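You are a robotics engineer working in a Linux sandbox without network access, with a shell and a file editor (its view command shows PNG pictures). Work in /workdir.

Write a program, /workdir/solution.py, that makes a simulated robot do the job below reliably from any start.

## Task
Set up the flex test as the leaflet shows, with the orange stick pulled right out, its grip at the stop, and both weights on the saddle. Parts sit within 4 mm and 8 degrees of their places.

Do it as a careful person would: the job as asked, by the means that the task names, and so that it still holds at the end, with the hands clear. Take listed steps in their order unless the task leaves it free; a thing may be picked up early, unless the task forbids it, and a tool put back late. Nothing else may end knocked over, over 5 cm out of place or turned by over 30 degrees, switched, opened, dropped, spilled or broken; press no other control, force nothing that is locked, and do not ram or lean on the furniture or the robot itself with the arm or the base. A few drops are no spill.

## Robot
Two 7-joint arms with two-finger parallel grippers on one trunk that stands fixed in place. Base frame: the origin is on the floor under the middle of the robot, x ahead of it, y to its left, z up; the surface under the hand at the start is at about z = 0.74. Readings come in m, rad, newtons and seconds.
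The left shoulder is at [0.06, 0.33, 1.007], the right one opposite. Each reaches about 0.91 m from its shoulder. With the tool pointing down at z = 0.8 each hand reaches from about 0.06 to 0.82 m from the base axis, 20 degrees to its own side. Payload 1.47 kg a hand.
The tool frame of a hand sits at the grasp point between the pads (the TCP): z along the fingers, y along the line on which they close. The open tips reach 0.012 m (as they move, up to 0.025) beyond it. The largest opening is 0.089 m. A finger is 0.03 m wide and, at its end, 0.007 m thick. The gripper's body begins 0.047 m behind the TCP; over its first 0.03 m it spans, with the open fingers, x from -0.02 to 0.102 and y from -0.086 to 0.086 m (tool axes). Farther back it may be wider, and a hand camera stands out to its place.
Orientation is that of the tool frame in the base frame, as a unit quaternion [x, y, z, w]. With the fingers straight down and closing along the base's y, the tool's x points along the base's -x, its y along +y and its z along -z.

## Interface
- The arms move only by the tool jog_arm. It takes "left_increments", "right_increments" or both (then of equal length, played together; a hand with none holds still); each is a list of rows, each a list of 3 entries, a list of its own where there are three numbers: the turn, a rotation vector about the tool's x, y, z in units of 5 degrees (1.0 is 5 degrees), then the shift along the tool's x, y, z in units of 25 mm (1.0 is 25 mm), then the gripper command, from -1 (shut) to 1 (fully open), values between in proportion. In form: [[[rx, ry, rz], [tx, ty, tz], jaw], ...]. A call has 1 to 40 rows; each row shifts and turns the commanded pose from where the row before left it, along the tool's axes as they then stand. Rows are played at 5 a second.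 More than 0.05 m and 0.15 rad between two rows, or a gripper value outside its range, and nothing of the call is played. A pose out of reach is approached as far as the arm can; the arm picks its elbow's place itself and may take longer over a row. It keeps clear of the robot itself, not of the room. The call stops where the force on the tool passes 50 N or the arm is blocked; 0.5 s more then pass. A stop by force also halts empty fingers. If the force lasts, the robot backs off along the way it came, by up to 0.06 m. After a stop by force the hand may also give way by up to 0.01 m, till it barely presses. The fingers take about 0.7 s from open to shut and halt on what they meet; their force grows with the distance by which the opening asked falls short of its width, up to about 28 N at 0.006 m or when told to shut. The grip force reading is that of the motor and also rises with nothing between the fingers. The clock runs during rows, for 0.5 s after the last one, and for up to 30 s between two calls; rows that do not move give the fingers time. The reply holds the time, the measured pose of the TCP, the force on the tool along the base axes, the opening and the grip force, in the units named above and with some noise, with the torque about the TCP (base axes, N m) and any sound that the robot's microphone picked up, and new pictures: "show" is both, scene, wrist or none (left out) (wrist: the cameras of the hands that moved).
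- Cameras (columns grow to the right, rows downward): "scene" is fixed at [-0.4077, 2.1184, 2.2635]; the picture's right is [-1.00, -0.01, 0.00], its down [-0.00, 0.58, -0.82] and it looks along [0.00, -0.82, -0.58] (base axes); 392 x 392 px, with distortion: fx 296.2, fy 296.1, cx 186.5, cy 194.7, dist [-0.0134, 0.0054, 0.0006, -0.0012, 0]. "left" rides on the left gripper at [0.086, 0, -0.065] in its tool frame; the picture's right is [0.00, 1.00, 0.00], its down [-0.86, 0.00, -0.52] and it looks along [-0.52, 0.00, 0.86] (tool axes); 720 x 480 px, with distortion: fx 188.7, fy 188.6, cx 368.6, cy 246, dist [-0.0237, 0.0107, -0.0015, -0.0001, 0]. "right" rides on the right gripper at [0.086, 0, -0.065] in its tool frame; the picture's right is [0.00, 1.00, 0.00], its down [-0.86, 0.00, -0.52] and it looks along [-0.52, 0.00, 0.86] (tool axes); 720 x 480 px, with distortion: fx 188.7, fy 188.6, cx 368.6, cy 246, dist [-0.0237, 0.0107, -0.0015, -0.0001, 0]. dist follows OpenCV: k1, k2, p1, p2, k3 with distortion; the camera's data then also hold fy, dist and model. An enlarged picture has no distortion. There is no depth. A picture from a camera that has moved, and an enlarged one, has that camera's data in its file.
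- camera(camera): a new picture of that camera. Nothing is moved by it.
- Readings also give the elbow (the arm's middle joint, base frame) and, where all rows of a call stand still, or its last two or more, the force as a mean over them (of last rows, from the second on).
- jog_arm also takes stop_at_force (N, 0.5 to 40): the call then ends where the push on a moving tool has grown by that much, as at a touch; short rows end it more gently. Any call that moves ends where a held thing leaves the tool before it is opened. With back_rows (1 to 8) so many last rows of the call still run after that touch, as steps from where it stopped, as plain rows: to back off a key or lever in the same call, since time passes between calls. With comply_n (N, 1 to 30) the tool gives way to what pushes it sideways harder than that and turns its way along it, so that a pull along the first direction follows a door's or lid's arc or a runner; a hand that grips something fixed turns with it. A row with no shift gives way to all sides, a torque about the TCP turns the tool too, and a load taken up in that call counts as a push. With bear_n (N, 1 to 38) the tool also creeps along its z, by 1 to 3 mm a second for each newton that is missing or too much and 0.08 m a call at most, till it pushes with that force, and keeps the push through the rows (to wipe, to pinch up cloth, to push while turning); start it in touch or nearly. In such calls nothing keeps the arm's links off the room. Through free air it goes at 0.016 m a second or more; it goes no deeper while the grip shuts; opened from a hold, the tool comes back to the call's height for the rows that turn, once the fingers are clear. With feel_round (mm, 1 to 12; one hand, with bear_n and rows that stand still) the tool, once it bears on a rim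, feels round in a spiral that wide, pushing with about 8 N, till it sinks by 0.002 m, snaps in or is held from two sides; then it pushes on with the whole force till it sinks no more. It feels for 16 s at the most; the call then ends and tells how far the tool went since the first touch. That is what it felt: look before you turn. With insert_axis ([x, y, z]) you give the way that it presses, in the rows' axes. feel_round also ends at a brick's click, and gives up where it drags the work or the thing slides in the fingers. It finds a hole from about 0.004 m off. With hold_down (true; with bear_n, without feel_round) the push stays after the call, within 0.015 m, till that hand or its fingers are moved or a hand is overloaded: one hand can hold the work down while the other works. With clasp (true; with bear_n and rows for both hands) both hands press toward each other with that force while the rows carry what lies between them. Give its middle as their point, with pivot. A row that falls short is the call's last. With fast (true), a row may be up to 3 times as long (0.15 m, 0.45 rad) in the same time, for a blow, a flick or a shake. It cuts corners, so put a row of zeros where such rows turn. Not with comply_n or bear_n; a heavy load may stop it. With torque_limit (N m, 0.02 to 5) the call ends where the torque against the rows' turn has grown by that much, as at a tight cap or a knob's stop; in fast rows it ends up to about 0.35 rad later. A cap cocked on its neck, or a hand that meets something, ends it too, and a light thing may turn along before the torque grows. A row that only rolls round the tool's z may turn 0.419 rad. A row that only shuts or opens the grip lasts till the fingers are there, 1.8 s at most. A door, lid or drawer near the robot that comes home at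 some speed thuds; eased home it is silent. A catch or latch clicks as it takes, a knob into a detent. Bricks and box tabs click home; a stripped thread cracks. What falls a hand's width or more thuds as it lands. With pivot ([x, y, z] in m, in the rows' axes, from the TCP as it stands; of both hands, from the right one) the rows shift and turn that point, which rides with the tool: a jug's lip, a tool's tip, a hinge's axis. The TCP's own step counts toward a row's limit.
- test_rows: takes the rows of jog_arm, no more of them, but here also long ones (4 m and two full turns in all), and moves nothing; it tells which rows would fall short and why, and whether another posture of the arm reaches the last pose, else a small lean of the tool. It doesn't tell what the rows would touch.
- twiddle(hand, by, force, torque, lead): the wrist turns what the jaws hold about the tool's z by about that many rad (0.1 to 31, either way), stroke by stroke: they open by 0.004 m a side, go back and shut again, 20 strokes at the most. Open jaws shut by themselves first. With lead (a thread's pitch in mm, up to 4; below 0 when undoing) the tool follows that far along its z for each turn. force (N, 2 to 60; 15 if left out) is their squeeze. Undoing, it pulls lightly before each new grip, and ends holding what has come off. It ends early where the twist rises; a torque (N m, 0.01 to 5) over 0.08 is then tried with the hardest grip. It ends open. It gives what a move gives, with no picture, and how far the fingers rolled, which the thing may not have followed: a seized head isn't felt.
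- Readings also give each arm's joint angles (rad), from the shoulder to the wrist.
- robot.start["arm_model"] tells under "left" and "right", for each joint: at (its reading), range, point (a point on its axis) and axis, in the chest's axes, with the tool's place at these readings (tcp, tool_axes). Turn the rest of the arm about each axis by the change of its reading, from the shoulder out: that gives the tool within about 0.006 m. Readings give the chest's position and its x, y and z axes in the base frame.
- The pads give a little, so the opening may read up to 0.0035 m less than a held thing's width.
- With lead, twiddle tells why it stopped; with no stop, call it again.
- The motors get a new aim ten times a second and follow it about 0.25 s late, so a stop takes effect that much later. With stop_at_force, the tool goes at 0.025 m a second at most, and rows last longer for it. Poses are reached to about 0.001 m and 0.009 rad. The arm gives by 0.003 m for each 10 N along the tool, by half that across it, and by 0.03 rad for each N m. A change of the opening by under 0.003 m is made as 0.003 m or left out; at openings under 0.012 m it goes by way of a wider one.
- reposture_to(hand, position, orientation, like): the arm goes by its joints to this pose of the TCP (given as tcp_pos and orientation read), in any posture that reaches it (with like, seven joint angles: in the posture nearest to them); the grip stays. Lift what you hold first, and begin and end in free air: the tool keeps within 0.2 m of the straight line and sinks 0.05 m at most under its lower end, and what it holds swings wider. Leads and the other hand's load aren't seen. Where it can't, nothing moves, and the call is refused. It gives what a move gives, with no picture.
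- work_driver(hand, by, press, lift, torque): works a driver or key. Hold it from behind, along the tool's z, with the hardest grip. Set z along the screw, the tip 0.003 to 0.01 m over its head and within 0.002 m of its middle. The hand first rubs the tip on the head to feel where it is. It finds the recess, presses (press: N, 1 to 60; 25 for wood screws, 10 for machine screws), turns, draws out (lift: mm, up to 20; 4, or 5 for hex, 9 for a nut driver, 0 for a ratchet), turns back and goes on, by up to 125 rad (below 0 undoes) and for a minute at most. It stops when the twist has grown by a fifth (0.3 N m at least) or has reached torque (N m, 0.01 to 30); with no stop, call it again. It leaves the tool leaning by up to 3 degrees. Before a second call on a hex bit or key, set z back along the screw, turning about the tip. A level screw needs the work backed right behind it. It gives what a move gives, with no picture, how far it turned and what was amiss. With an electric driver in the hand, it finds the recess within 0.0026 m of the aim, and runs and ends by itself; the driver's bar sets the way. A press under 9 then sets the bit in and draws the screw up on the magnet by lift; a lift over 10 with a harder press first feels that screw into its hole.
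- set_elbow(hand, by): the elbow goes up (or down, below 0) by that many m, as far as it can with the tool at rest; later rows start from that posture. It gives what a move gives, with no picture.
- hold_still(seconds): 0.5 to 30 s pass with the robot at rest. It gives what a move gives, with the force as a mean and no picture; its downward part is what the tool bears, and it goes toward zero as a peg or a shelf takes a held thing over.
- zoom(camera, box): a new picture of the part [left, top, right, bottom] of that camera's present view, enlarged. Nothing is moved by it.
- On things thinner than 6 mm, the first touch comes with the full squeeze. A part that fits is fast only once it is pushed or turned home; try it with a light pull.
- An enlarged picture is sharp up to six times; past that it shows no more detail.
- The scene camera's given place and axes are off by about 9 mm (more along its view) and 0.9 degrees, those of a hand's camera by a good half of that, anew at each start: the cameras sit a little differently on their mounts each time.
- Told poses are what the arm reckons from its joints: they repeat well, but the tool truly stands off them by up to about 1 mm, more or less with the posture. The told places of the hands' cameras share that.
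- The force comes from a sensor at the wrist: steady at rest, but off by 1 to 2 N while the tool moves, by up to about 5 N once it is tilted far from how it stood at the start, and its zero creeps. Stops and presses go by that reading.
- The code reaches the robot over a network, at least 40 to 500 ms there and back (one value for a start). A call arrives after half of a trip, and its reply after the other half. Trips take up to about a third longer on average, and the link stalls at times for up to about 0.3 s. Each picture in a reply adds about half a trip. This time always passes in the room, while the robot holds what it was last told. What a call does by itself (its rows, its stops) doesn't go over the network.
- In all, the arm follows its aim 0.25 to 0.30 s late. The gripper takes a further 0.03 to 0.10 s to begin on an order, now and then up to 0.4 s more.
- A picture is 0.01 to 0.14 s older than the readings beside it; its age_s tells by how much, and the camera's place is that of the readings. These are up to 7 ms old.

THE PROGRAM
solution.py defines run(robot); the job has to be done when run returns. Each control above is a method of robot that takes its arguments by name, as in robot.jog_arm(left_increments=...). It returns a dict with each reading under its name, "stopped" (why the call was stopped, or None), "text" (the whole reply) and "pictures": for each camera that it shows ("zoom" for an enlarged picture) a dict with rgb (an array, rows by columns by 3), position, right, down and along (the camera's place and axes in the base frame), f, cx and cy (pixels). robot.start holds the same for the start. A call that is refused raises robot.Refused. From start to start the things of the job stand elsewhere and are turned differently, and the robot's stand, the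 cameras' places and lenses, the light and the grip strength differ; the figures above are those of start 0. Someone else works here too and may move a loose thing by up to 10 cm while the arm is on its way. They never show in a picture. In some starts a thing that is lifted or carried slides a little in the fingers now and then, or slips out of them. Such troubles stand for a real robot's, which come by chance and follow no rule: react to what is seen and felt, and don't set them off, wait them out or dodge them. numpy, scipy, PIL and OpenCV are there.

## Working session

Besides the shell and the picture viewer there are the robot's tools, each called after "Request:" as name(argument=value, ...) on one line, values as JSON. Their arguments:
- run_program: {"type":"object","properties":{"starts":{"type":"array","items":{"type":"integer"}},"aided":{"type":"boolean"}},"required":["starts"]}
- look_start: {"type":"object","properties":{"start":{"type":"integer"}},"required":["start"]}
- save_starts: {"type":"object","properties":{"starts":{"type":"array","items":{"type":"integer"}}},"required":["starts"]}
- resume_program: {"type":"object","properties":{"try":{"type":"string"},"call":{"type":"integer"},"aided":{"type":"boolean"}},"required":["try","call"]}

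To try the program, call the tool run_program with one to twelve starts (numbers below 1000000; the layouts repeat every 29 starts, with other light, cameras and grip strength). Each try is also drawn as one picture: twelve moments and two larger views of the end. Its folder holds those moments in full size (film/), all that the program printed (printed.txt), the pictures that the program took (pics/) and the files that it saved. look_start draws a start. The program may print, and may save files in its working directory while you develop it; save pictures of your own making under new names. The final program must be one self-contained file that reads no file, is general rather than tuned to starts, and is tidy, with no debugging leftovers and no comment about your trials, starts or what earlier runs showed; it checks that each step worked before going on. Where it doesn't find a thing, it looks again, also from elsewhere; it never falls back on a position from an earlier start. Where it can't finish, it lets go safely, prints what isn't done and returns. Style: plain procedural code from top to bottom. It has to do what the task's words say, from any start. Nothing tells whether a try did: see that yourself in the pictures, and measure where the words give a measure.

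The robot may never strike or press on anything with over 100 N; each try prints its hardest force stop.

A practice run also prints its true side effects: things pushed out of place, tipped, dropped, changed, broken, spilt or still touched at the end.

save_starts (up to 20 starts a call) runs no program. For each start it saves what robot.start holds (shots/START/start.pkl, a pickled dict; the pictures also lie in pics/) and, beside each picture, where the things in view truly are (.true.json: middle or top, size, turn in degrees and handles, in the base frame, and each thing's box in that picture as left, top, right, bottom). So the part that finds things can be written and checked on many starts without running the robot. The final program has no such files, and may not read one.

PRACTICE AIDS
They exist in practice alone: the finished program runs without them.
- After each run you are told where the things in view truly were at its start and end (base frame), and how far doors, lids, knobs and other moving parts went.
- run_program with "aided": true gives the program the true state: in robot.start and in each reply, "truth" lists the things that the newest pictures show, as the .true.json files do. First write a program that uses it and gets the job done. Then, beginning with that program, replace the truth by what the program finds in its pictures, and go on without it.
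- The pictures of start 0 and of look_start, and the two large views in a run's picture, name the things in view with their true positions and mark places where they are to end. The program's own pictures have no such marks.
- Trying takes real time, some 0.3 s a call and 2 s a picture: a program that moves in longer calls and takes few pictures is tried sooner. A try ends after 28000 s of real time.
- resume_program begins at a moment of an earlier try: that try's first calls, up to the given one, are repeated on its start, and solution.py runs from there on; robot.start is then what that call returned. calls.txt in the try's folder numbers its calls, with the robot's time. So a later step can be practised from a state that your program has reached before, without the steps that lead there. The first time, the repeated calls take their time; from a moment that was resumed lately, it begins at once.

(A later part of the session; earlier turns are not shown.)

View /tmp/m.png

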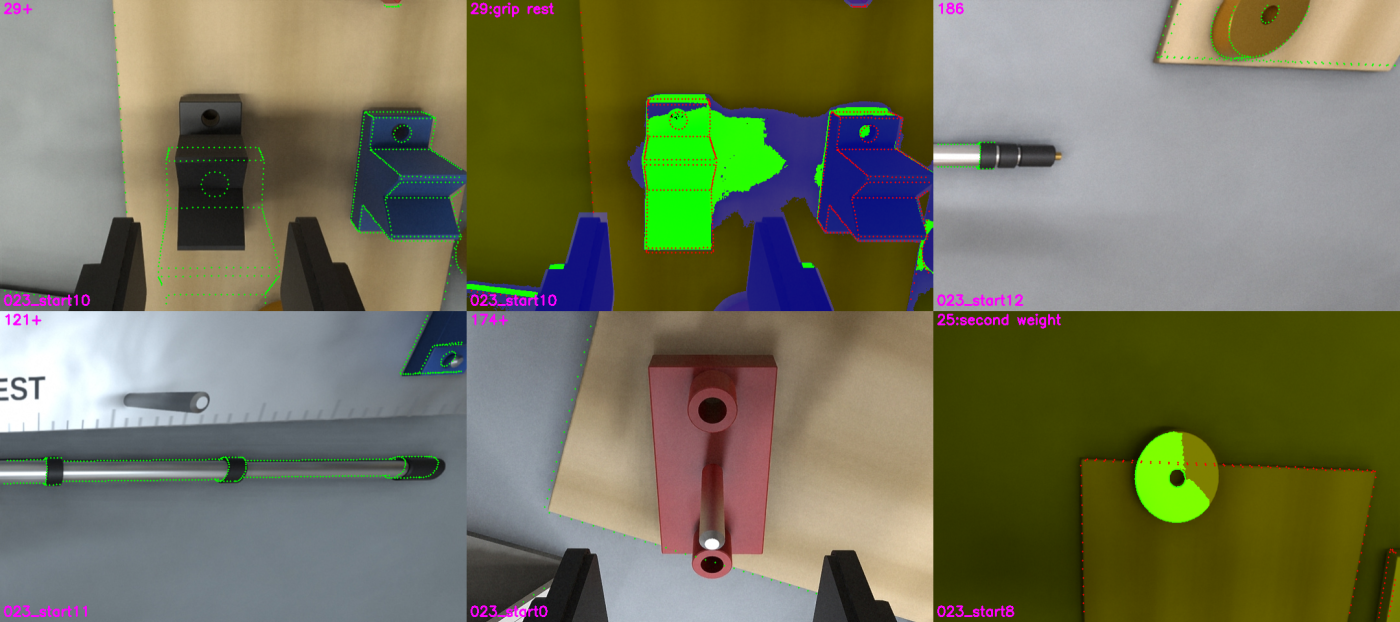

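```bash
cd /workdir && wc -l src/*.py && cat src/a_geometry.py src/b_shapes.py src/c_fit.py
```

```text
  171 src/a_geometry.py
  152 src/b_shapes.py
  165 src/c_fit.py
  209 src/c_see.py
  179 src/d_arm.py
  142 src/e_plan.py
  116 src/f_find.py
  199 src/g_parts.py
  207 src/h_stick.py
   90 src/i_main.py
 1630 total
import collections
import functools
import itertools

import cv2
import numpy as np
from scipy.spatial import ConvexHull
from scipy.spatial.transform import Rotation

MM = 0.001
X, Y, Z = np.eye(3)


# ---------------------------------------------------------------- poses (4 x 4 matrices)

def frame(place=(0, 0, 0), turn=np.eye(3)):
    pose = np.eye(4)
    pose[:3, :3], pose[:3, 3] = turn, place
    return pose


def shift(x=0.0, y=0.0, z=0.0):
    return frame((x, y, z))


def spin(axis, degrees):
    return frame(turn=Rotation.from_rotvec(np.asarray(axis) * np.radians(degrees)).as_matrix())


def twist(step):
    return frame(step[:3], Rotation.from_rotvec(step[3:]).as_matrix())


def untwist(pose):
    return np.r_[pose[:3, 3], Rotation.from_matrix(pose[:3, :3]).as_rotvec()]


def inverse(pose):
    return frame(-pose[:3, :3].T @ pose[:3, 3], pose[:3, :3].T)


def apply(pose, points):
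    return np.asarray(points) @ pose[:3, :3].T + pose[:3, 3]


def unit(vector):
    return vector / np.maximum(np.linalg.norm(vector, axis=-1, keepdims=True), 1e-12)


def bearing(vector):
    return np.degrees(np.arctan2(vector[1], vector[0]))


def nearest_turn(angle, to):
    return to + (angle - to + 180) % 360 - 180


def slope(pose):
    return np.degrees(np.arccos(np.clip(pose[2, 2], -1, 1)))


# ---------------------------------------------------------------- shapes (built in mm, kept in m)
# A shape is a set of convex solids, with points on its visible edges and its round shafts.
# It is told by the first of its colours, which all its solids have unless "tinted" lists some.

def new_shape(spacing, *colours):
    return {"spacing": spacing, "points": np.zeros((0, 3)), "tangents": np.zeros((0, 3)),
            "shafts": [], "corners": [], "planes": [], "colours": colours}


def add_edge_points(shape, points, tangents):
    shape["points"] = np.vstack([shape["points"], points * MM])
    shape["tangents"] = np.vstack([shape["tangents"], np.broadcast_to(tangents, points.shape)])


def spread(length, spacing):
    count = max(1, round(length / spacing))
    return (np.arange(count) + 0.5) / count


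def add_line(shape, a, b):
    a, b = np.array(a, float), np.array(b, float)
    share = spread(np.linalg.norm(b - a), shape["spacing"])
    add_edge_points(shape, a + share[:, None] * (b - a), unit(b - a))


def circle(axis, count):
    angle = np.arange(count)[:, None] * 2 * np.pi / count
    return np.cos(angle) * np.cross(Y, axis) + np.sin(angle) * Y


def add_ring(shape, centre, axis, radius):
    spokes = circle(axis, 16 if radius < 6 else 32 if radius < 15 else 72)
    add_edge_points(shape, np.array(centre) + radius * spokes, np.cross(axis, spokes))


def add_solid(shape, corners):
    corners = np.array(corners, float) * MM
    shape["corners"].append(corners)
    shape["planes"].append(np.unique(ConvexHull(corners).equations.round(6), axis=0))


def add_profile(shape, outline, x0, x1):
    """Edges of an outline in (y, z) drawn out along x."""
    for a, b in zip(outline, outline[1:] + outline[:1]):
        add_line(shape, (x0, *a), (x1, *a))
        add_line(shape, (x0, *a), (x0, *b))
        add_line(shape, (x1, *a), (x1, *b))


def add_block(shape, xs, ys, zs, edges=True):
    add_solid(shape, list(itertools.product(xs, ys, zs)))
    if edges:
        add_profile(shape, [(ys[0], zs[0]), (ys[1], zs[0]), (ys[1], zs[1]), (ys[0], zs[1])], *xs)


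def add_shaft(shape, foot, axis, radius, length, rims=(0, 1)):
    foot = np.array(foot, float)
    spokes = radius * circle(axis, 16 if radius < 15 else 36)
    add_solid(shape, np.vstack([foot + spokes, foot + spokes + axis * length]))
    stations = spread(length, min(shape["spacing"], 2.5)) * length
    shape["shafts"].append((foot * MM, axis, radius * MM, stations * MM))
    for end in rims:
        add_ring(shape, foot + axis * length * end, axis, radius)


def edge_points(shape, eye):
    """Edge points and their tangents, with the shafts' outlines as seen from eye."""
    points, tangents = [shape["points"]], [shape["tangents"]]
    for foot, axis, radius, stations in shape["shafts"]:
        out = eye - foot - axis * ((eye - foot) @ axis)
        cos = min(radius / np.linalg.norm(out), 1)
        for side in (-1, 1):
            rim = cos * unit(out) + side * np.sqrt(1 - cos * cos) * np.cross(axis, unit(out))
            points.append(foot + radius * rim + stations[:, None] * axis)
            tangents.append(np.tile(axis, (len(stations), 1)))
    return np.vstack(points), np.vstack(tangents)


def hidden(shape, eye, points, margin):
    """Which points the shape, grown by margin, hides from eye (all in the shape's frame)."""
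    covered = np.zeros(len(points), bool)
    for planes in shape["planes"]:
        start = planes[:, :3] @ eye + planes[:, 3] - margin
        rate = (points - eye) @ planes[:, :3].T + 1e-12
        cross = -start / rate
        covered |= np.where(rate < 0, cross, 0).max(1).clip(0) < np.where(rate > 0, cross, 1).min(1).clip(None, 1)
    return covered


def distance_to(shape, points):
    """A lower bound on each point's distance from the shape; below zero inside it."""
    return np.min([(points @ planes[:, :3].T + planes[:, 3]).max(1) for planes in shape["planes"]], axis=0)


def surface_points(shape):
    if "surface" not in shape:
        sides = [foot + radius * spoke + stations[::2, None] * axis
                 for foot, axis, radius, stations in shape["shafts"] for spoke in circle(axis, 6)]
        shape["surface"] = np.vstack([shape["points"][::2]] + sides + [corners[:8] for corners in shape["corners"]])
    return shape["surface"]


def gap_between(shape, pose, other_shape, other_pose):
    """About the least distance between two shapes; one that is over 0.05 m may be given too short."""
    relative = inverse(other_pose) @ pose
    points, others = apply(relative, surface_points(shape)), surface_points(other_shape)
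    apart = np.maximum(points.min(0) - others.max(0), others.min(0) - points.max(0)).max()
    if apart > 0.05:
        return apart
    return min(distance_to(other_shape, points).min(), distance_to(shape, apply(inverse(relative), others)).min())


# ---------------------------------------------------------------- the kit and the hand

BED_TOP, STOP_FACE, PIN_TOP, POST_TOP = 20, -242, 37.5, 114
GRIP_PINS, TIP_PINS, POSTS = -185, 205, 21
STICK_AXIS, SADDLE_SEAT, SADDLE_TOP, SADDLE_PIN, WEIGHT_TOP = 62, 69, 13.7, 56, 16
TRAVEL, TUBE, BUTT = 120, 0.0168, -1.6
TABLE = 0.74
MAX_OPENING, JAW_ROOM, PICK_HOVER, RELAY_COST = 0.0889, 0.014, 0.07, 5
CAMERA_IN_TOOL = shift(0.086, 0, -0.065) @ spin(Y, -31.15) @ spin(Z, 90)


def add_pin(shape, x, y, foot, top, radius, chamfer):
    add_shaft(shape, (x, y, foot), Z, radius, top - chamfer - foot)
    add_ring(shape, (x, y, top), Z, radius - chamfer)
    add_solid(shape, np.vstack([(x, y, top - cut) + circle(Z, 12) * (radius - chamfer + cut) for cut in (0, chamfer)]))


def bed_shape():
    shape = new_shape(3, "black")
    add_block(shape, (-249.4, 249.4), (-49.4, 49.4), (2.4, BED_TOP))
    add_block(shape, (-249.7, STOP_FACE - 0.5), (-15.8, 15.8), (BED_TOP, 76))
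    for side in (-1, 1):
        add_pin(shape, GRIP_PINS, side * 26, BED_TOP, PIN_TOP, 2.95, 1.45)
        add_pin(shape, TIP_PINS, side * 20, BED_TOP, PIN_TOP, 2.95, 1.45)
        add_pin(shape, POSTS, side * 33, BED_TOP, POST_TOP, 3.95, 1.8)
    shape["tinted"] = [1]
    return shape


def rest_shape(hole, top, groove, colour):
    shape = new_shape(1.5, colour)
    end, wall, flange, face = hole + 6.8, hole - 6.95, 11.6, 12.93
    half = [(end, 0), (end, flange), (wall, flange), (wall, top), (wall - 2.05, top)]
    add_profile(shape, half + [(0, groove)] + [(-y, z) for y, z in half[::-1]], -face, face)
    add_block(shape, (-face, face), (-end, end), (0, flange), edges=False)
    for side in (-1, 1):
        cheek = [(-2, 0), (wall, 0), (wall, top), (wall - 2.05, top), (-2, groove - 2)]
        add_solid(shape, [(x, side * y, z) for x in (-face, face) for y, z in cheek])
        add_ring(shape, (0, side * hole, flange), Z, 3.65)
    return shape


def saddle_shape():
    shape = new_shape(1.5, "red")
    add_block(shape, (-21.8, 21.8), (-41.9, 41.9), (0, SADDLE_TOP))
    for side in (-1, 1):
        add_shaft(shape, (0, side * 33, SADDLE_TOP), Z, 7.85, 16)
        add_ring(shape, (0, side * 33, SADDLE_TOP + 16), Z, 4.4)
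    add_pin(shape, 0, 0, SADDLE_TOP, SADDLE_PIN - 0.2, 3.95, 1.85)
    return shape


def weight_shape():
    shape = new_shape(1.5, "brass")
    add_shaft(shape, (0, 0, 0.3), Z, 21.95, WEIGHT_TOP - 0.6)
    for z in (0, WEIGHT_TOP):
        add_ring(shape, (0, 0, z), Z, 4.65)
    return shape


def stick_shape(middle=None, tip=None):
    """The stick along x from its butt, its two sections drawn out by so many mm; without these, its handle end."""
    shape = new_shape(2.5, *(("orange", "black") if middle is None else ("black", "orange")))
    pieces = [(1.4, 118.7, 11.8, (0, 1)), (118.7, 202.8, 8.27, ()), (202.8, 216, 9.6, (0,))]
    if middle is not None:
        both = middle + tip
        pieces += [(216, 218.5 + middle, 7.25, ()), (218.5 + middle, 231.5 + middle, 8.65, (0, 1)),
                   (231.5 + middle, 233.7 + both, 6, ()), (233.7 + both, 258.7 + both, 7.7, (0, 1)),
                   (258.7 + both, 266 + both, 3, ())]
    for start, end, radius, rims in pieces:
        add_shaft(shape, (start, 0, 0), X, radius, end - start, rims)
    shape["tinted"] = [0] if middle is None else [2, 4, 6]
    return shape


def board_shape(length, width):
    shape = new_shape(5)
    add_block(shape, (-length / 2, length / 2), (-width / 2, width / 2), (0, 9))
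    return shape


def leaflet_shape():
    shape = new_shape(6, "black", "blue", "red", "orange", "brass")
    add_solid(shape, [(x, y, z) for y in (-210, 210) for x, z in [(0, 0), (190, 0), (148, 263)]])
    sheet = [(0.5, -210, 1), (0.5, 210, 1), (148, 210, 263), (148, -210, 263)]
    for a, b in zip(sheet, sheet[1:] + sheet[:1]):
        add_line(shape, a, b)
    return shape


def finger_tip(width):
    """How far the finger tips reach beyond the TCP at an opening (m)."""
    return np.sqrt(0.055 ** 2 - (width / 2 - 0.009) ** 2) - 0.0312


def hand_shape(width, whole=True):
    return hand_shape_mm(round(width / MM * 2) / 2, whole)


@functools.lru_cache(maxsize=None)
def hand_shape_mm(width, whole):
    shape = new_shape(6, "black")
    pad, tip = width / 2, finger_tip(width * MM) / MM
    for side in (-1, 1):
        add_block(shape, (-16, 16), (side * pad, side * (pad + 7)), (tip - 41, tip))
        add_block(shape, (-8, 8), (side * (pad + 7), side * (pad + 14)), (tip - 45, tip - 13))
        knuckle = [(pad + 2, tip - 41), (pad + 18, tip - 37), (pad + 35, tip - 60), (45, -95), (12, -70)]
        add_solid(shape, [(x, side * y, z) for x in (-13, 13) for y, z in knuckle])
        add_profile(shape, [(side * y, z) for y, z in knuckle], -13, 13)
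    add_block(shape, (-23, 23), (-60, 60), (-80, -47))
    if whole:
        add_block(shape, (-52, 52), (-52, 52), (-247, -75))
        add_block(shape, (21, 104), (-24, 24), (-100, -47))
    return shape


def finger_outline(width):
    """The edges of the fingers that the hand's own camera sees against the room."""
    shape = new_shape(1)
    pad, tip = width / MM / 2, finger_tip(width) / MM
    for side in (-1, 1):
        for a, b in [((-15.1, 0, -6), (-15.1, 0, -31)), ((-10, 0, 0), (10, 0, 0)),
                     ((15.57, 6.92, -6), (15.57, 6.92, -12)), ((7.52, 13.9, -18), (7.52, 13.9, -31)),
                     ((14.93, 3, -0.57), (14.93, 5.5, -0.57))]:
            add_line(shape, *[(x, side * (pad + y), tip + z) for x, y, z in (a, b)])
    return shape


# Each part: its colour, the turns about z that leave it the same, how it may lie toppled, and its holds.
# A hold is the yaw of the jaws, the width, the lowest and highest level gripped (mm) and a cost.
REST_TOPPLED = [spin(Y, 90), spin(X, 114), spin(X, 180)]
WEIGHT = {"shape": weight_shape(), "turns": range(0, 360, 15), "toppled": [spin(X, 90)],
          "holds": [(0, 44, 2.5, 16, 0)]}
KIT = {"grip rest": {"shape": rest_shape(26, 41.5, 24.5, "black"), "turns": (0, 180),
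                     "toppled": REST_TOPPLED, "holds": [(90, 26, 8, 36, 0), (0, 38, 20, 41, 0.3)]},
       "tip rest": {"shape": rest_shape(20, 44.35, 33.25, "blue"), "turns": (0, 180),
                    "toppled": REST_TOPPLED, "holds": [(90, 26, 12, 40, 0), (0, 26, 20, 44, 0.3)]},
       "stick": {"shape": stick_shape()},
       "saddle": {"shape": saddle_shape(), "turns": (0, 180),
                  "toppled": [spin(Y, 90), spin(Y, 113), spin(X, 92), spin(X, 145)],
                  "holds": [(90, 44, 2.5, 13.7, 0), (90, 8, 20, 54, 1)] + [(yaw, 8, 32, 54, 2) for yaw in (0, 45, 135)]},
       "first weight": WEIGHT, "second weight": WEIGHT}
BED = bed_shape()

# Where each part goes on the bed (x, z), and how far over that it first meets its pins (mm).
SEATS = {"grip rest": (GRIP_PINS, BED_TOP, PIN_TOP - BED_TOP),
         "tip rest": (TIP_PINS, BED_TOP, PIN_TOP - BED_TOP),
         "saddle": (POSTS, SADDLE_SEAT, POST_TOP - SADDLE_SEAT),
         "first weight": (POSTS, SADDLE_SEAT + SADDLE_TOP, SADDLE_PIN - SADDLE_TOP),
         "second weight": (POSTS, SADDLE_SEAT + SADDLE_TOP + WEIGHT_TOP, SADDLE_PIN - SADDLE_TOP - WEIGHT_TOP)}


# ---------------------------------------------------------------- fitting shapes to pictures
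# A thing is a shape with a pose: in the base frame, or in a tool frame when it has a "hand".

def new_thing(shape, pose, hand=None):
    return {"shape": shape, "pose": pose, "hand": hand}


def new_shot(picture, hand, width):
    rgb, f = picture["rgb"], picture["f"]
    if "dist" in picture:
        lens = np.array([[f, 0, picture["cx"]], [0, picture["fy"], picture["cy"]], [0, 0, 1]])
        ideal = lens.copy()
        ideal[1, 1] = f
        rgb = cv2.undistort(rgb, lens, np.array(picture["dist"], float), None, ideal)
    axes = Rotation.from_matrix(np.column_stack([picture["right"], picture["down"], picture["along"]]))
    told = frame(picture["position"], axes.as_matrix())
    return {"rgb": rgb, "f": f, "centre": np.array([picture["cx"], picture["cy"]]) - 0.5, "hand": hand,
            "told": told, "tool": told @ inverse(CAMERA_IN_TOOL), "width": width, "blurred": {}}


def camera_pose(shot):
    return shot["told"] @ mounts[shot["hand"]]["pose"]


def pose_in_base(thing, shot):
    if thing["hand"] is None:
        return thing["pose"]
    return shot["tool"] @ thing["pose"]


def to_pixels(shot, points):
    """Pixels of points given in the camera's frame."""
    return shot["centre"] + shot["f"] * points[..., :2] / np.maximum(points[..., 2:], 1e-3)


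def project(shot, points):
    return to_pixels(shot, apply(inverse(camera_pose(shot)), points))


def on_level(shot, pixels, z):
    """Where the rays through pixels meet the level z."""
    camera = camera_pose(shot)
    slopes = (np.asarray(pixels) - shot["centre"]) / shot["f"]
    rays = np.concatenate([slopes, np.ones_like(slopes[..., :1])], -1) @ camera[:3, :3].T
    return camera[:3, 3] + rays * (z - camera[2, 3]) / np.minimum(rays[..., 2:], -1e-3)


def blurred(shot, sigma):
    if sigma not in shot["blurred"]:
        shot["blurred"][sigma] = cv2.GaussianBlur(np.log(shot["rgb"].astype(np.float32) + 30), (0, 0), sigma)
    return shot["blurred"][sigma]


def own_hand(shot):
    return new_thing(hand_shape(shot["width"], whole=False), np.eye(4), shot["hand"])


def visible_edges(shot, thing, screens):
    """The thing's edge points in view: own frame, camera frame, pixels, normals in the picture."""
    pose, camera = pose_in_base(thing, shot), camera_pose(shot)
    eye = apply(inverse(pose), camera[:3, 3])
    points, tangents = edge_points(thing["shape"], eye)
    to_camera = inverse(camera) @ pose
    seen = apply(to_camera, points)
    pixels = to_pixels(shot, seen)
    along = to_pixels(shot, apply(to_camera, points + tangents * 1e-4)) - pixels
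    size = np.array(shot["rgb"].shape[1::-1])
    keep = (seen[:, 2] > 0.03) & (pixels > 6).all(1) & (pixels < size - 7).all(1)
    keep &= np.linalg.norm(along, axis=1) > 0.2e-4 * shot["f"] / np.maximum(seen[:, 2], 0.03)
    keep[keep] = ~hidden(thing["shape"], eye, points[keep], -0.15 * MM)
    for screen in [] if thing is shot.get("fingers") else screens + [own_hand(shot)]:
        if screen is not thing and screen["hand"] in (None, shot["hand"]):
            back = inverse(pose_in_base(screen, shot))
            keep[keep] = ~hidden(screen["shape"], apply(back, camera[:3, 3]), apply(back @ pose, points[keep]),
                                 -0.15 * MM)
    return points[keep], seen[keep], pixels[keep], unit(along[keep])[:, ::-1] * [1, -1]


def edge_candidates(shot, pixels, normals, reach):
    """Offsets along the normals at which the picture has edges, and how clear these are."""
    sigma = 1.2 if reach < 10 else 2.0
    offsets = np.arange(-reach - 2, reach + 3.0)
    across = pixels[:, None] + offsets[:, None] * normals[:, None]
    profile = 0
    for aside in (-3, 0, 3):
        grid = (across + aside * normals[:, None, ::-1] * [1, -1]).astype(np.float32)
        profile = profile + cv2.remap(blurred(shot, sigma), grid, None, cv2.INTER_LINEAR,
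                                      borderMode=cv2.BORDER_REPLICATE) / 3
    rise = np.linalg.norm(profile[:, 2:] - profile[:, :-2], axis=2) * sigma
    before, middle, after = rise[:, :-2], rise[:, 1:-1], rise[:, 2:]
    peak = (middle >= before) & (middle > after) & (middle > 0.035)
    exact = offsets[2:-2] + np.where(peak, 0.5 * (after - before) / (2 * middle - before - after + 1e-9), 0)
    return exact, np.where(peak, middle ** 2 / (middle ** 2 + 0.12 ** 2), 0)


def jacobian(points, pull):
    return np.hstack([pull, np.cross(points, pull)])


def fit(shots, loose, fixed=(), screens=(), reaches=(24, 12, 6, 3)):
    """Moves the loose things (and camera mounts) till their edges lie on those of the pictures.

    loose holds pairs of a thing and how far it may stray from its pose (mm and degrees, own axes).
    """
    homes = [thing["pose"] for thing, _ in loose]
    firmness = 1 / (np.array([play for _, play in loose]) * np.r_[[MM] * 3, [np.pi / 180] * 3]).ravel() ** 2
    column = {id(thing): 6 * k for k, (thing, _) in enumerate(loose)}
    things = [thing for thing, _ in loose if "shape" in thing] + list(fixed)
    for reach in reaches:
        rows, offsets, clarity = [], [], []
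        for shot in shots:
            present = [thing for thing in things if thing["hand"] in (None, shot["hand"])]
            for thing in [shot["fingers"]] if "fingers" in shot else present:
                own, seen, pixels, normals = visible_edges(shot, thing, present + list(screens))
                if len(own) == 0:
                    continue
                pull = np.c_[normals, -(normals * seen[:, :2]).sum(1) / seen[:, 2]] * shot["f"] / seen[:, 2:]
                row = np.zeros((len(own), len(firmness)))
                if id(thing) in column:
                    turn = (inverse(camera_pose(shot)) @ pose_in_base(thing, shot))[:3, :3]
                    row[:, column[id(thing)]:][:, :6] = jacobian(own, pull @ turn)
                if id(mounts[shot["hand"]]) in column:
                    row[:, column[id(mounts[shot["hand"]])]:][:, :6] = -jacobian(seen, pull)
                found = edge_candidates(shot, pixels, normals, reach)
                rows.append(row), offsets.append(found[0]), clarity.append(found[1])
        if not rows:
            return
        rows, offsets, clarity = np.vstack(rows), np.vstack(offsets), np.vstack(clarity)
        strayed = np.concatenate([untwist(inverse(home) @ thing["pose"]) for home, (thing, _) in zip(homes, loose)])
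        step = np.zeros(len(firmness))
        for blur in reach * np.array([0.6, 0.6, 0.45, 0.45, 0.3, 0.3]):
            chance = clarity * np.exp(-0.5 * ((offsets - (rows @ step)[:, None]) / blur) ** 2)
            best = np.arange(len(rows)), chance.argmax(1)
            weighted = rows.T * chance[best] / (blur + 2) ** 2
            step = np.linalg.solve(weighted @ rows + np.diag(firmness), weighted @ offsets[best] - firmness * strayed)
        for k, (thing, _) in enumerate(loose):
            thing["pose"] = thing["pose"] @ twist(step[6 * k:6 * k + 6])


def agreement(shots, thing, screens=()):
    """The share of the thing's edge points in view that lie on an edge of the pictures, and their number."""
    hits = []
    for shot in shots:
        _, _, pixels, normals = visible_edges(shot, thing, list(screens))
        if len(pixels):
            offsets, clarity = edge_candidates(shot, pixels, normals, 3)
            hits.extend(((clarity > 0.15) & (np.abs(offsets) < 2)).any(1))
    return (np.mean(hits) if hits else 0.0), len(hits)


def best_fit(shots, shape, poses, play, screens, reaches=(16, 10, 6, 3)):
    """Fits a shape from several first guesses; gives the best score and that thing.

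    Edges across a long shape count as much as all others, as they alone fix it lengthwise.
    """
    across = np.abs(shape["tangents"][:, 0]) < 0.99
    marks = dict(shape, points=shape["points"][across], tangents=shape["tangents"][across])
    results = []
    for pose in poses:
        thing = new_thing(shape, pose)
        fit(shots, [(thing, play)], screens=screens, reaches=reaches)
        results.append((np.mean([agreement(shots, dict(thing, shape=part), screens)[0] for part in (shape, marks)]), thing))
    return max(results, key=lambda entry: entry[0])
```

```bash
cd /workdir && cat src/c_see.py
```

```text
# ---------------------------------------------------------------- recognising things by colour and outline

def learn_table_colour(shot):
    places = [(x, y, TABLE) for x in np.arange(0.3, 0.7, 0.01) for y in np.arange(-0.3, 0.6, 0.01)]
    light = np.log(sample(shot["rgb"].astype(np.float32), project(shot, places)[None])[0] + 8)
    light = light[np.isfinite(light).all(1)]
    table_colour[shot["hand"]] = np.median(light - light[:, 1:2], axis=0) + np.median(light[:, 1])


def sample(image, pixels):
    return cv2.remap(image, pixels.astype(np.float32), None, cv2.INTER_LINEAR, borderValue=(np.nan,) * 3)


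def colour_mask(shot, colour):
    light = np.log(cv2.GaussianBlur(shot["rgb"].astype(np.float32), (0, 0), 0.7) + 8) - table_colour[shot["hand"]]
    level, red, blue = light[..., 1], light[..., 0] - light[..., 1], light[..., 2] - light[..., 1]
    grey = (red < 0.25) & (blue > -0.35) & (blue - red < 0.2)
    return {"blue": blue - red > 0.3,
            "red": (red > 0.5) & (blue > -0.55 * red),
            "orange": (red > 0.42) & (blue < -0.65 * red) & (blue > -1.6 * red),
            "brass": blue + 0.8 * red < -0.36,
            "black": grey & (level < -0.75),
            "dim": grey & (level < -0.4),
            "wood": (red - blue > 0.22) & (level > -0.6)}[colour]


def reduced(shot, scale):
    small = cv2.resize(shot["rgb"], None, fx=scale, fy=scale, interpolation=cv2.INTER_AREA)
    return dict(shot, rgb=small, f=shot["f"] * scale, centre=(shot["centre"] + 0.5) * scale - 0.5, blurred={})


def tinted(shape):
    return [shape["corners"][k] for k in shape["tinted"]] if "tinted" in shape else shape["corners"]


def silhouette(shot, thing, solids=None):
    """The pixels that a thing's tinted solids, or the given ones, cover."""
    mask = np.zeros(shot["rgb"].shape[:2], np.uint8)
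    to_camera = inverse(camera_pose(shot)) @ pose_in_base(thing, shot)
    for corners in solids or tinted(thing["shape"]):
        seen = apply(to_camera, corners)
        if seen[:, 2].max() > 0.01:
            cv2.fillConvexPoly(mask, cv2.convexHull((to_pixels(shot, seen) * 16).astype(np.int32)), 1, shift=4)
    return mask


def screens_for(name, hand):
    return [thing for other, thing in world.items() if other != name and thing["hand"] in (None, hand)]


def evidence(shot, name, colour, ignored=("board", "leaflet")):
    """Per pixel: 1 where the thing's colour shows, -1 where it does not, 0 where that cannot be told."""
    found = colour_mask(shot, colour)
    votes = np.where(found, 1, np.where(colour_mask(shot, "dim"), 0, -1) if colour == "black" else -1).astype(np.float32)
    for other, thing in [("hand", own_hand(shot))] + list(world.items()):
        if other not in (name, *ignored) and thing["hand"] in (None, shot["hand"]):
            standing = thing["shape"]["corners"][other == "bed":]
            cover = cv2.dilate(silhouette(shot, thing, standing), np.ones((3, 3))) > 0
            votes[cover if colour in thing["shape"]["colours"] else cover & ~found] = 0
    return votes


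def patches(shot, name):
    """Places on the table where a patch of the thing's colour and about its size shows, the likeliest first."""
    votes = evidence(shot, name, KIT[name]["shape"]["colours"][0], ignored=["board"])
    _, _, stats, middles = cv2.connectedComponentsWithStats((votes > 0).astype(np.uint8))
    found = []
    for area, middle in zip(stats[1:, cv2.CC_STAT_AREA], middles[1:]):
        place = on_level(shot, middle, TABLE + 0.025)
        ray = apply(inverse(camera_pose(shot)), place)
        size = area * (ray[2] / shot["f"]) ** 2 * ray[2] / np.linalg.norm(ray) / 0.002
        if 0.15 < size < 3.5 and 0.15 < place[0] < 0.95 and -0.55 < place[1] < 0.85:
            found.append((abs(np.log(size)), place))
    return [place for _, place in sorted(found, key=lambda entry: entry[0])]


def overlap(shot, votes, thing):
    """How well the thing's silhouette and the patch of colour that it touches cover each other (0 to 1)."""
    inside = silhouette(shot, thing) > 0
    labels = cv2.connectedComponents((votes > 0).astype(np.uint8))[1]
    near = cv2.dilate(inside.astype(np.uint8), np.ones((13, 13))) > 0
    patch = np.isin(labels, labels[inside]) & (votes > 0) & near
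    return (patch & inside).sum() / max((patch | inside & (votes < 0)).sum(), 0.3 * inside.sum(), 1)


def outline_of(thing):
    return apply(thing["pose"], np.vstack(thing["shape"]["corners"]))


def middle_of(shape):
    corners = np.vstack(tinted(shape))
    return (corners.min(0) + corners.max(0)) / 2


def recognise(shot, name, guesses, play, slide=0, tries=6):
    """Ranks guesses by the thing's colour, each slid by up to slide mm, and fits the best; gives a score and a thing."""
    middle = middle_of(guesses[0]["shape"])
    depth = apply(inverse(camera_pose(shot)) @ pose_in_base(guesses[0], shot), middle)[2]
    small = reduced(shot, np.clip(depth / shot["f"] / MM, 0.05, 1))
    votes, ranked = evidence(small, name, guesses[0]["shape"]["colours"][0]), []
    padded = np.pad(votes, slide)
    for guess in guesses:
        cover = silhouette(small, guess)
        left, top, width, height = cv2.boundingRect(cover)
        if width and slide:
            match = cv2.matchTemplate(padded[top:top + height + 2 * slide, left:left + width + 2 * slide],
                                      cover[top:top + height, left:left + width].astype(np.float32), cv2.TM_CCORR)
            _, score, _, corner = cv2.minMaxLoc(match)
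            centre = apply(guess["pose"], middle)
            target = on_level(small, project(small, centre) + corner - slide, centre[2])
            ranked.append((score, dict(guess, pose=shift(*target - centre) @ guess["pose"])))
        elif width:
            ranked.append(((votes * cover).sum(), dict(guess)))
    ranked.sort(key=lambda entry: -entry[0])
    screens, results = screens_for(name, shot["hand"]), [(0, None)]
    for _, thing in ranked[:tries]:
        fit([shot], [(thing, play)], screens=screens, reaches=(20, 12, 6, 3))
        share, count = agreement([shot], thing, screens)
        results.append((share * overlap(small, votes, thing) * (count > 40), thing))
    return max(results, key=lambda entry: entry[0])


def footing(place):
    """The level under a place, and the turns of a thing there that leans on the edge of the board or the bed."""
    level, leans = TABLE, []
    for name in ("board", "bed"):
        if name in world:
            half = world[name]["shape"]["corners"][0].max(0)
            local = apply(inverse(world[name]["pose"]), place)[:2]
            side = np.argmax(np.abs(local) - half[:2])
            beyond = abs(local[side]) - half[side]
            level = max(level, TABLE + half[2] * (beyond < 0))
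            if abs(beyond) < 0.04:
                outward = world[name]["pose"][:3, side] * np.sign(local[side])
                leans += [spin(np.cross(Z, outward), angle) for angle in (12, 24)]
    return level, leans


def lying(name, turn, place, level):
    """The pose of a part that lies on a level, so turned, with its middle over place."""
    corners = apply(turn, np.vstack(KIT[name]["shape"]["corners"]))
    middle = apply(turn, middle_of(KIT[name]["shape"]))
    return shift(place[0] - middle[0], place[1] - middle[1], level - corners[:, 2].min()) @ turn


def recognise_part(shot, name, place):
    """Tries the part upright, leaning on an edge and, failing these, toppled."""
    part, (level, leans) = KIT[name], footing(place)
    upright = [spin(Z, yaw) for yaw in ([0] if part is WEIGHT else range(0, 180, 10))]
    groups = [[lying(name, turn, place, level) for turn in upright],
              [lying(name, lean @ turn, place, TABLE) for lean in leans for turn in upright],
              [lying(name, spin(Z, yaw) @ turn, place, level) for turn in part["toppled"] for yaw in range(0, 360, 12)]]
    best = (0, None)
    for poses, handicap, enough in zip(groups, (0, 0.03, 0.03), (1, 1, 0.72)):
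        if poses and best[0] < enough:
            guesses = [new_thing(part["shape"], pose) for pose in poses]
            score, thing = recognise(shot, name, guesses, (10, 10, 4, 5, 5, 10), 30)
            best = max(best, (score - handicap, thing), key=lambda entry: entry[0])
    if best[1]:
        if slope(best[1]["pose"]) < (5 if leans else 15):
            middle, yaw = apply(best[1]["pose"], middle_of(part["shape"])), bearing(best[1]["pose"][:3, 0])
            best[1]["pose"] = shift(*middle) @ spin(Z, yaw) @ shift(*-middle_of(part["shape"]))
        ground(shot, best[1])
    return best


def ground(shot, thing):
    """Slides a fitted thing along the line of sight till it rests on the table, the board or the bed."""
    ray = apply(thing["pose"], middle_of(thing["shape"])) - camera_pose(shot)[:3, 3]
    slabs = [world[name] for name in ("board", "bed") if name in world]
    for rise in np.arange(0.025, -0.0125, -0.0005):
        pose = shift(*ray / ray[2] * (rise - 0.0005)) @ thing["pose"]
        points = apply(pose, surface_points(thing["shape"]))
        gaps = [(apply(inverse(slab["pose"]), points) @ slab["shape"]["planes"][0][:, :3].T
                 + slab["shape"]["planes"][0][:, 3]).max(1).min() for slab in slabs]
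        if min(gaps + [points[:, 2].min() - TABLE]) < 0:
            thing["pose"] = shift(*ray / ray[2] * rise) @ thing["pose"]
            return


def recognise_stick(shot, place):
    shape, pixel = KIT["stick"]["shape"], project(shot, place)
    guesses = [new_thing(shape, shift(*on_level(shot, pixel, TABLE + z)) @ spin(Z, yaw) @ shift(*-middle_of(shape)))
               for z in (0.012, 0.035, 0.062) for yaw in range(0, 360, 5)]
    score, stick = recognise(shot, "stick", guesses, (10, 10, 10, 0.01, 2, 5), 30, tries=12)
    if stick is None or (visible_edges(shot, stick, [])[0][:, 0] > 0.13).sum() < 25:
        return 0, None
    return score, stick


def scan(shot, image, rim, xs, ys, yaws):
    """Poses on the table, the best first, at which image is higher at the inner than at the outer points of rim."""
    places = np.array([(x, y, TABLE) for x in np.arange(*xs, 0.008) for y in np.arange(*ys, 0.008)])
    found = []
    for yaw in yaws:
        points = places[:, None] + apply(spin(Z, yaw), np.reshape(rim, (-1, 3)) * MM)
        values = sample(image, project(shot, points)).reshape(len(places), -1, 2)
        score = np.nan_to_num(np.tanh((values[..., 0] - values[..., 1]) / 0.1)).mean(1)
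        found.append((score.max(), shift(*places[score.argmax()]) @ spin(Z, yaw)))
    return [pose for _, pose in sorted(found, key=lambda entry: -entry[0])]


def rectangle_rim(length, width, z):
    rim = [[(x, side * (width / 2 + out), z) for out in (-7, 7)]
           for x in (spread(length, 35) - 0.5) * length for side in (-1, 1)]
    return rim + [[(side * (length / 2 + out), y, z) for out in (-7, 7)]
                  for y in (spread(width, 20) - 0.5) * width for side in (-1, 1)]
```

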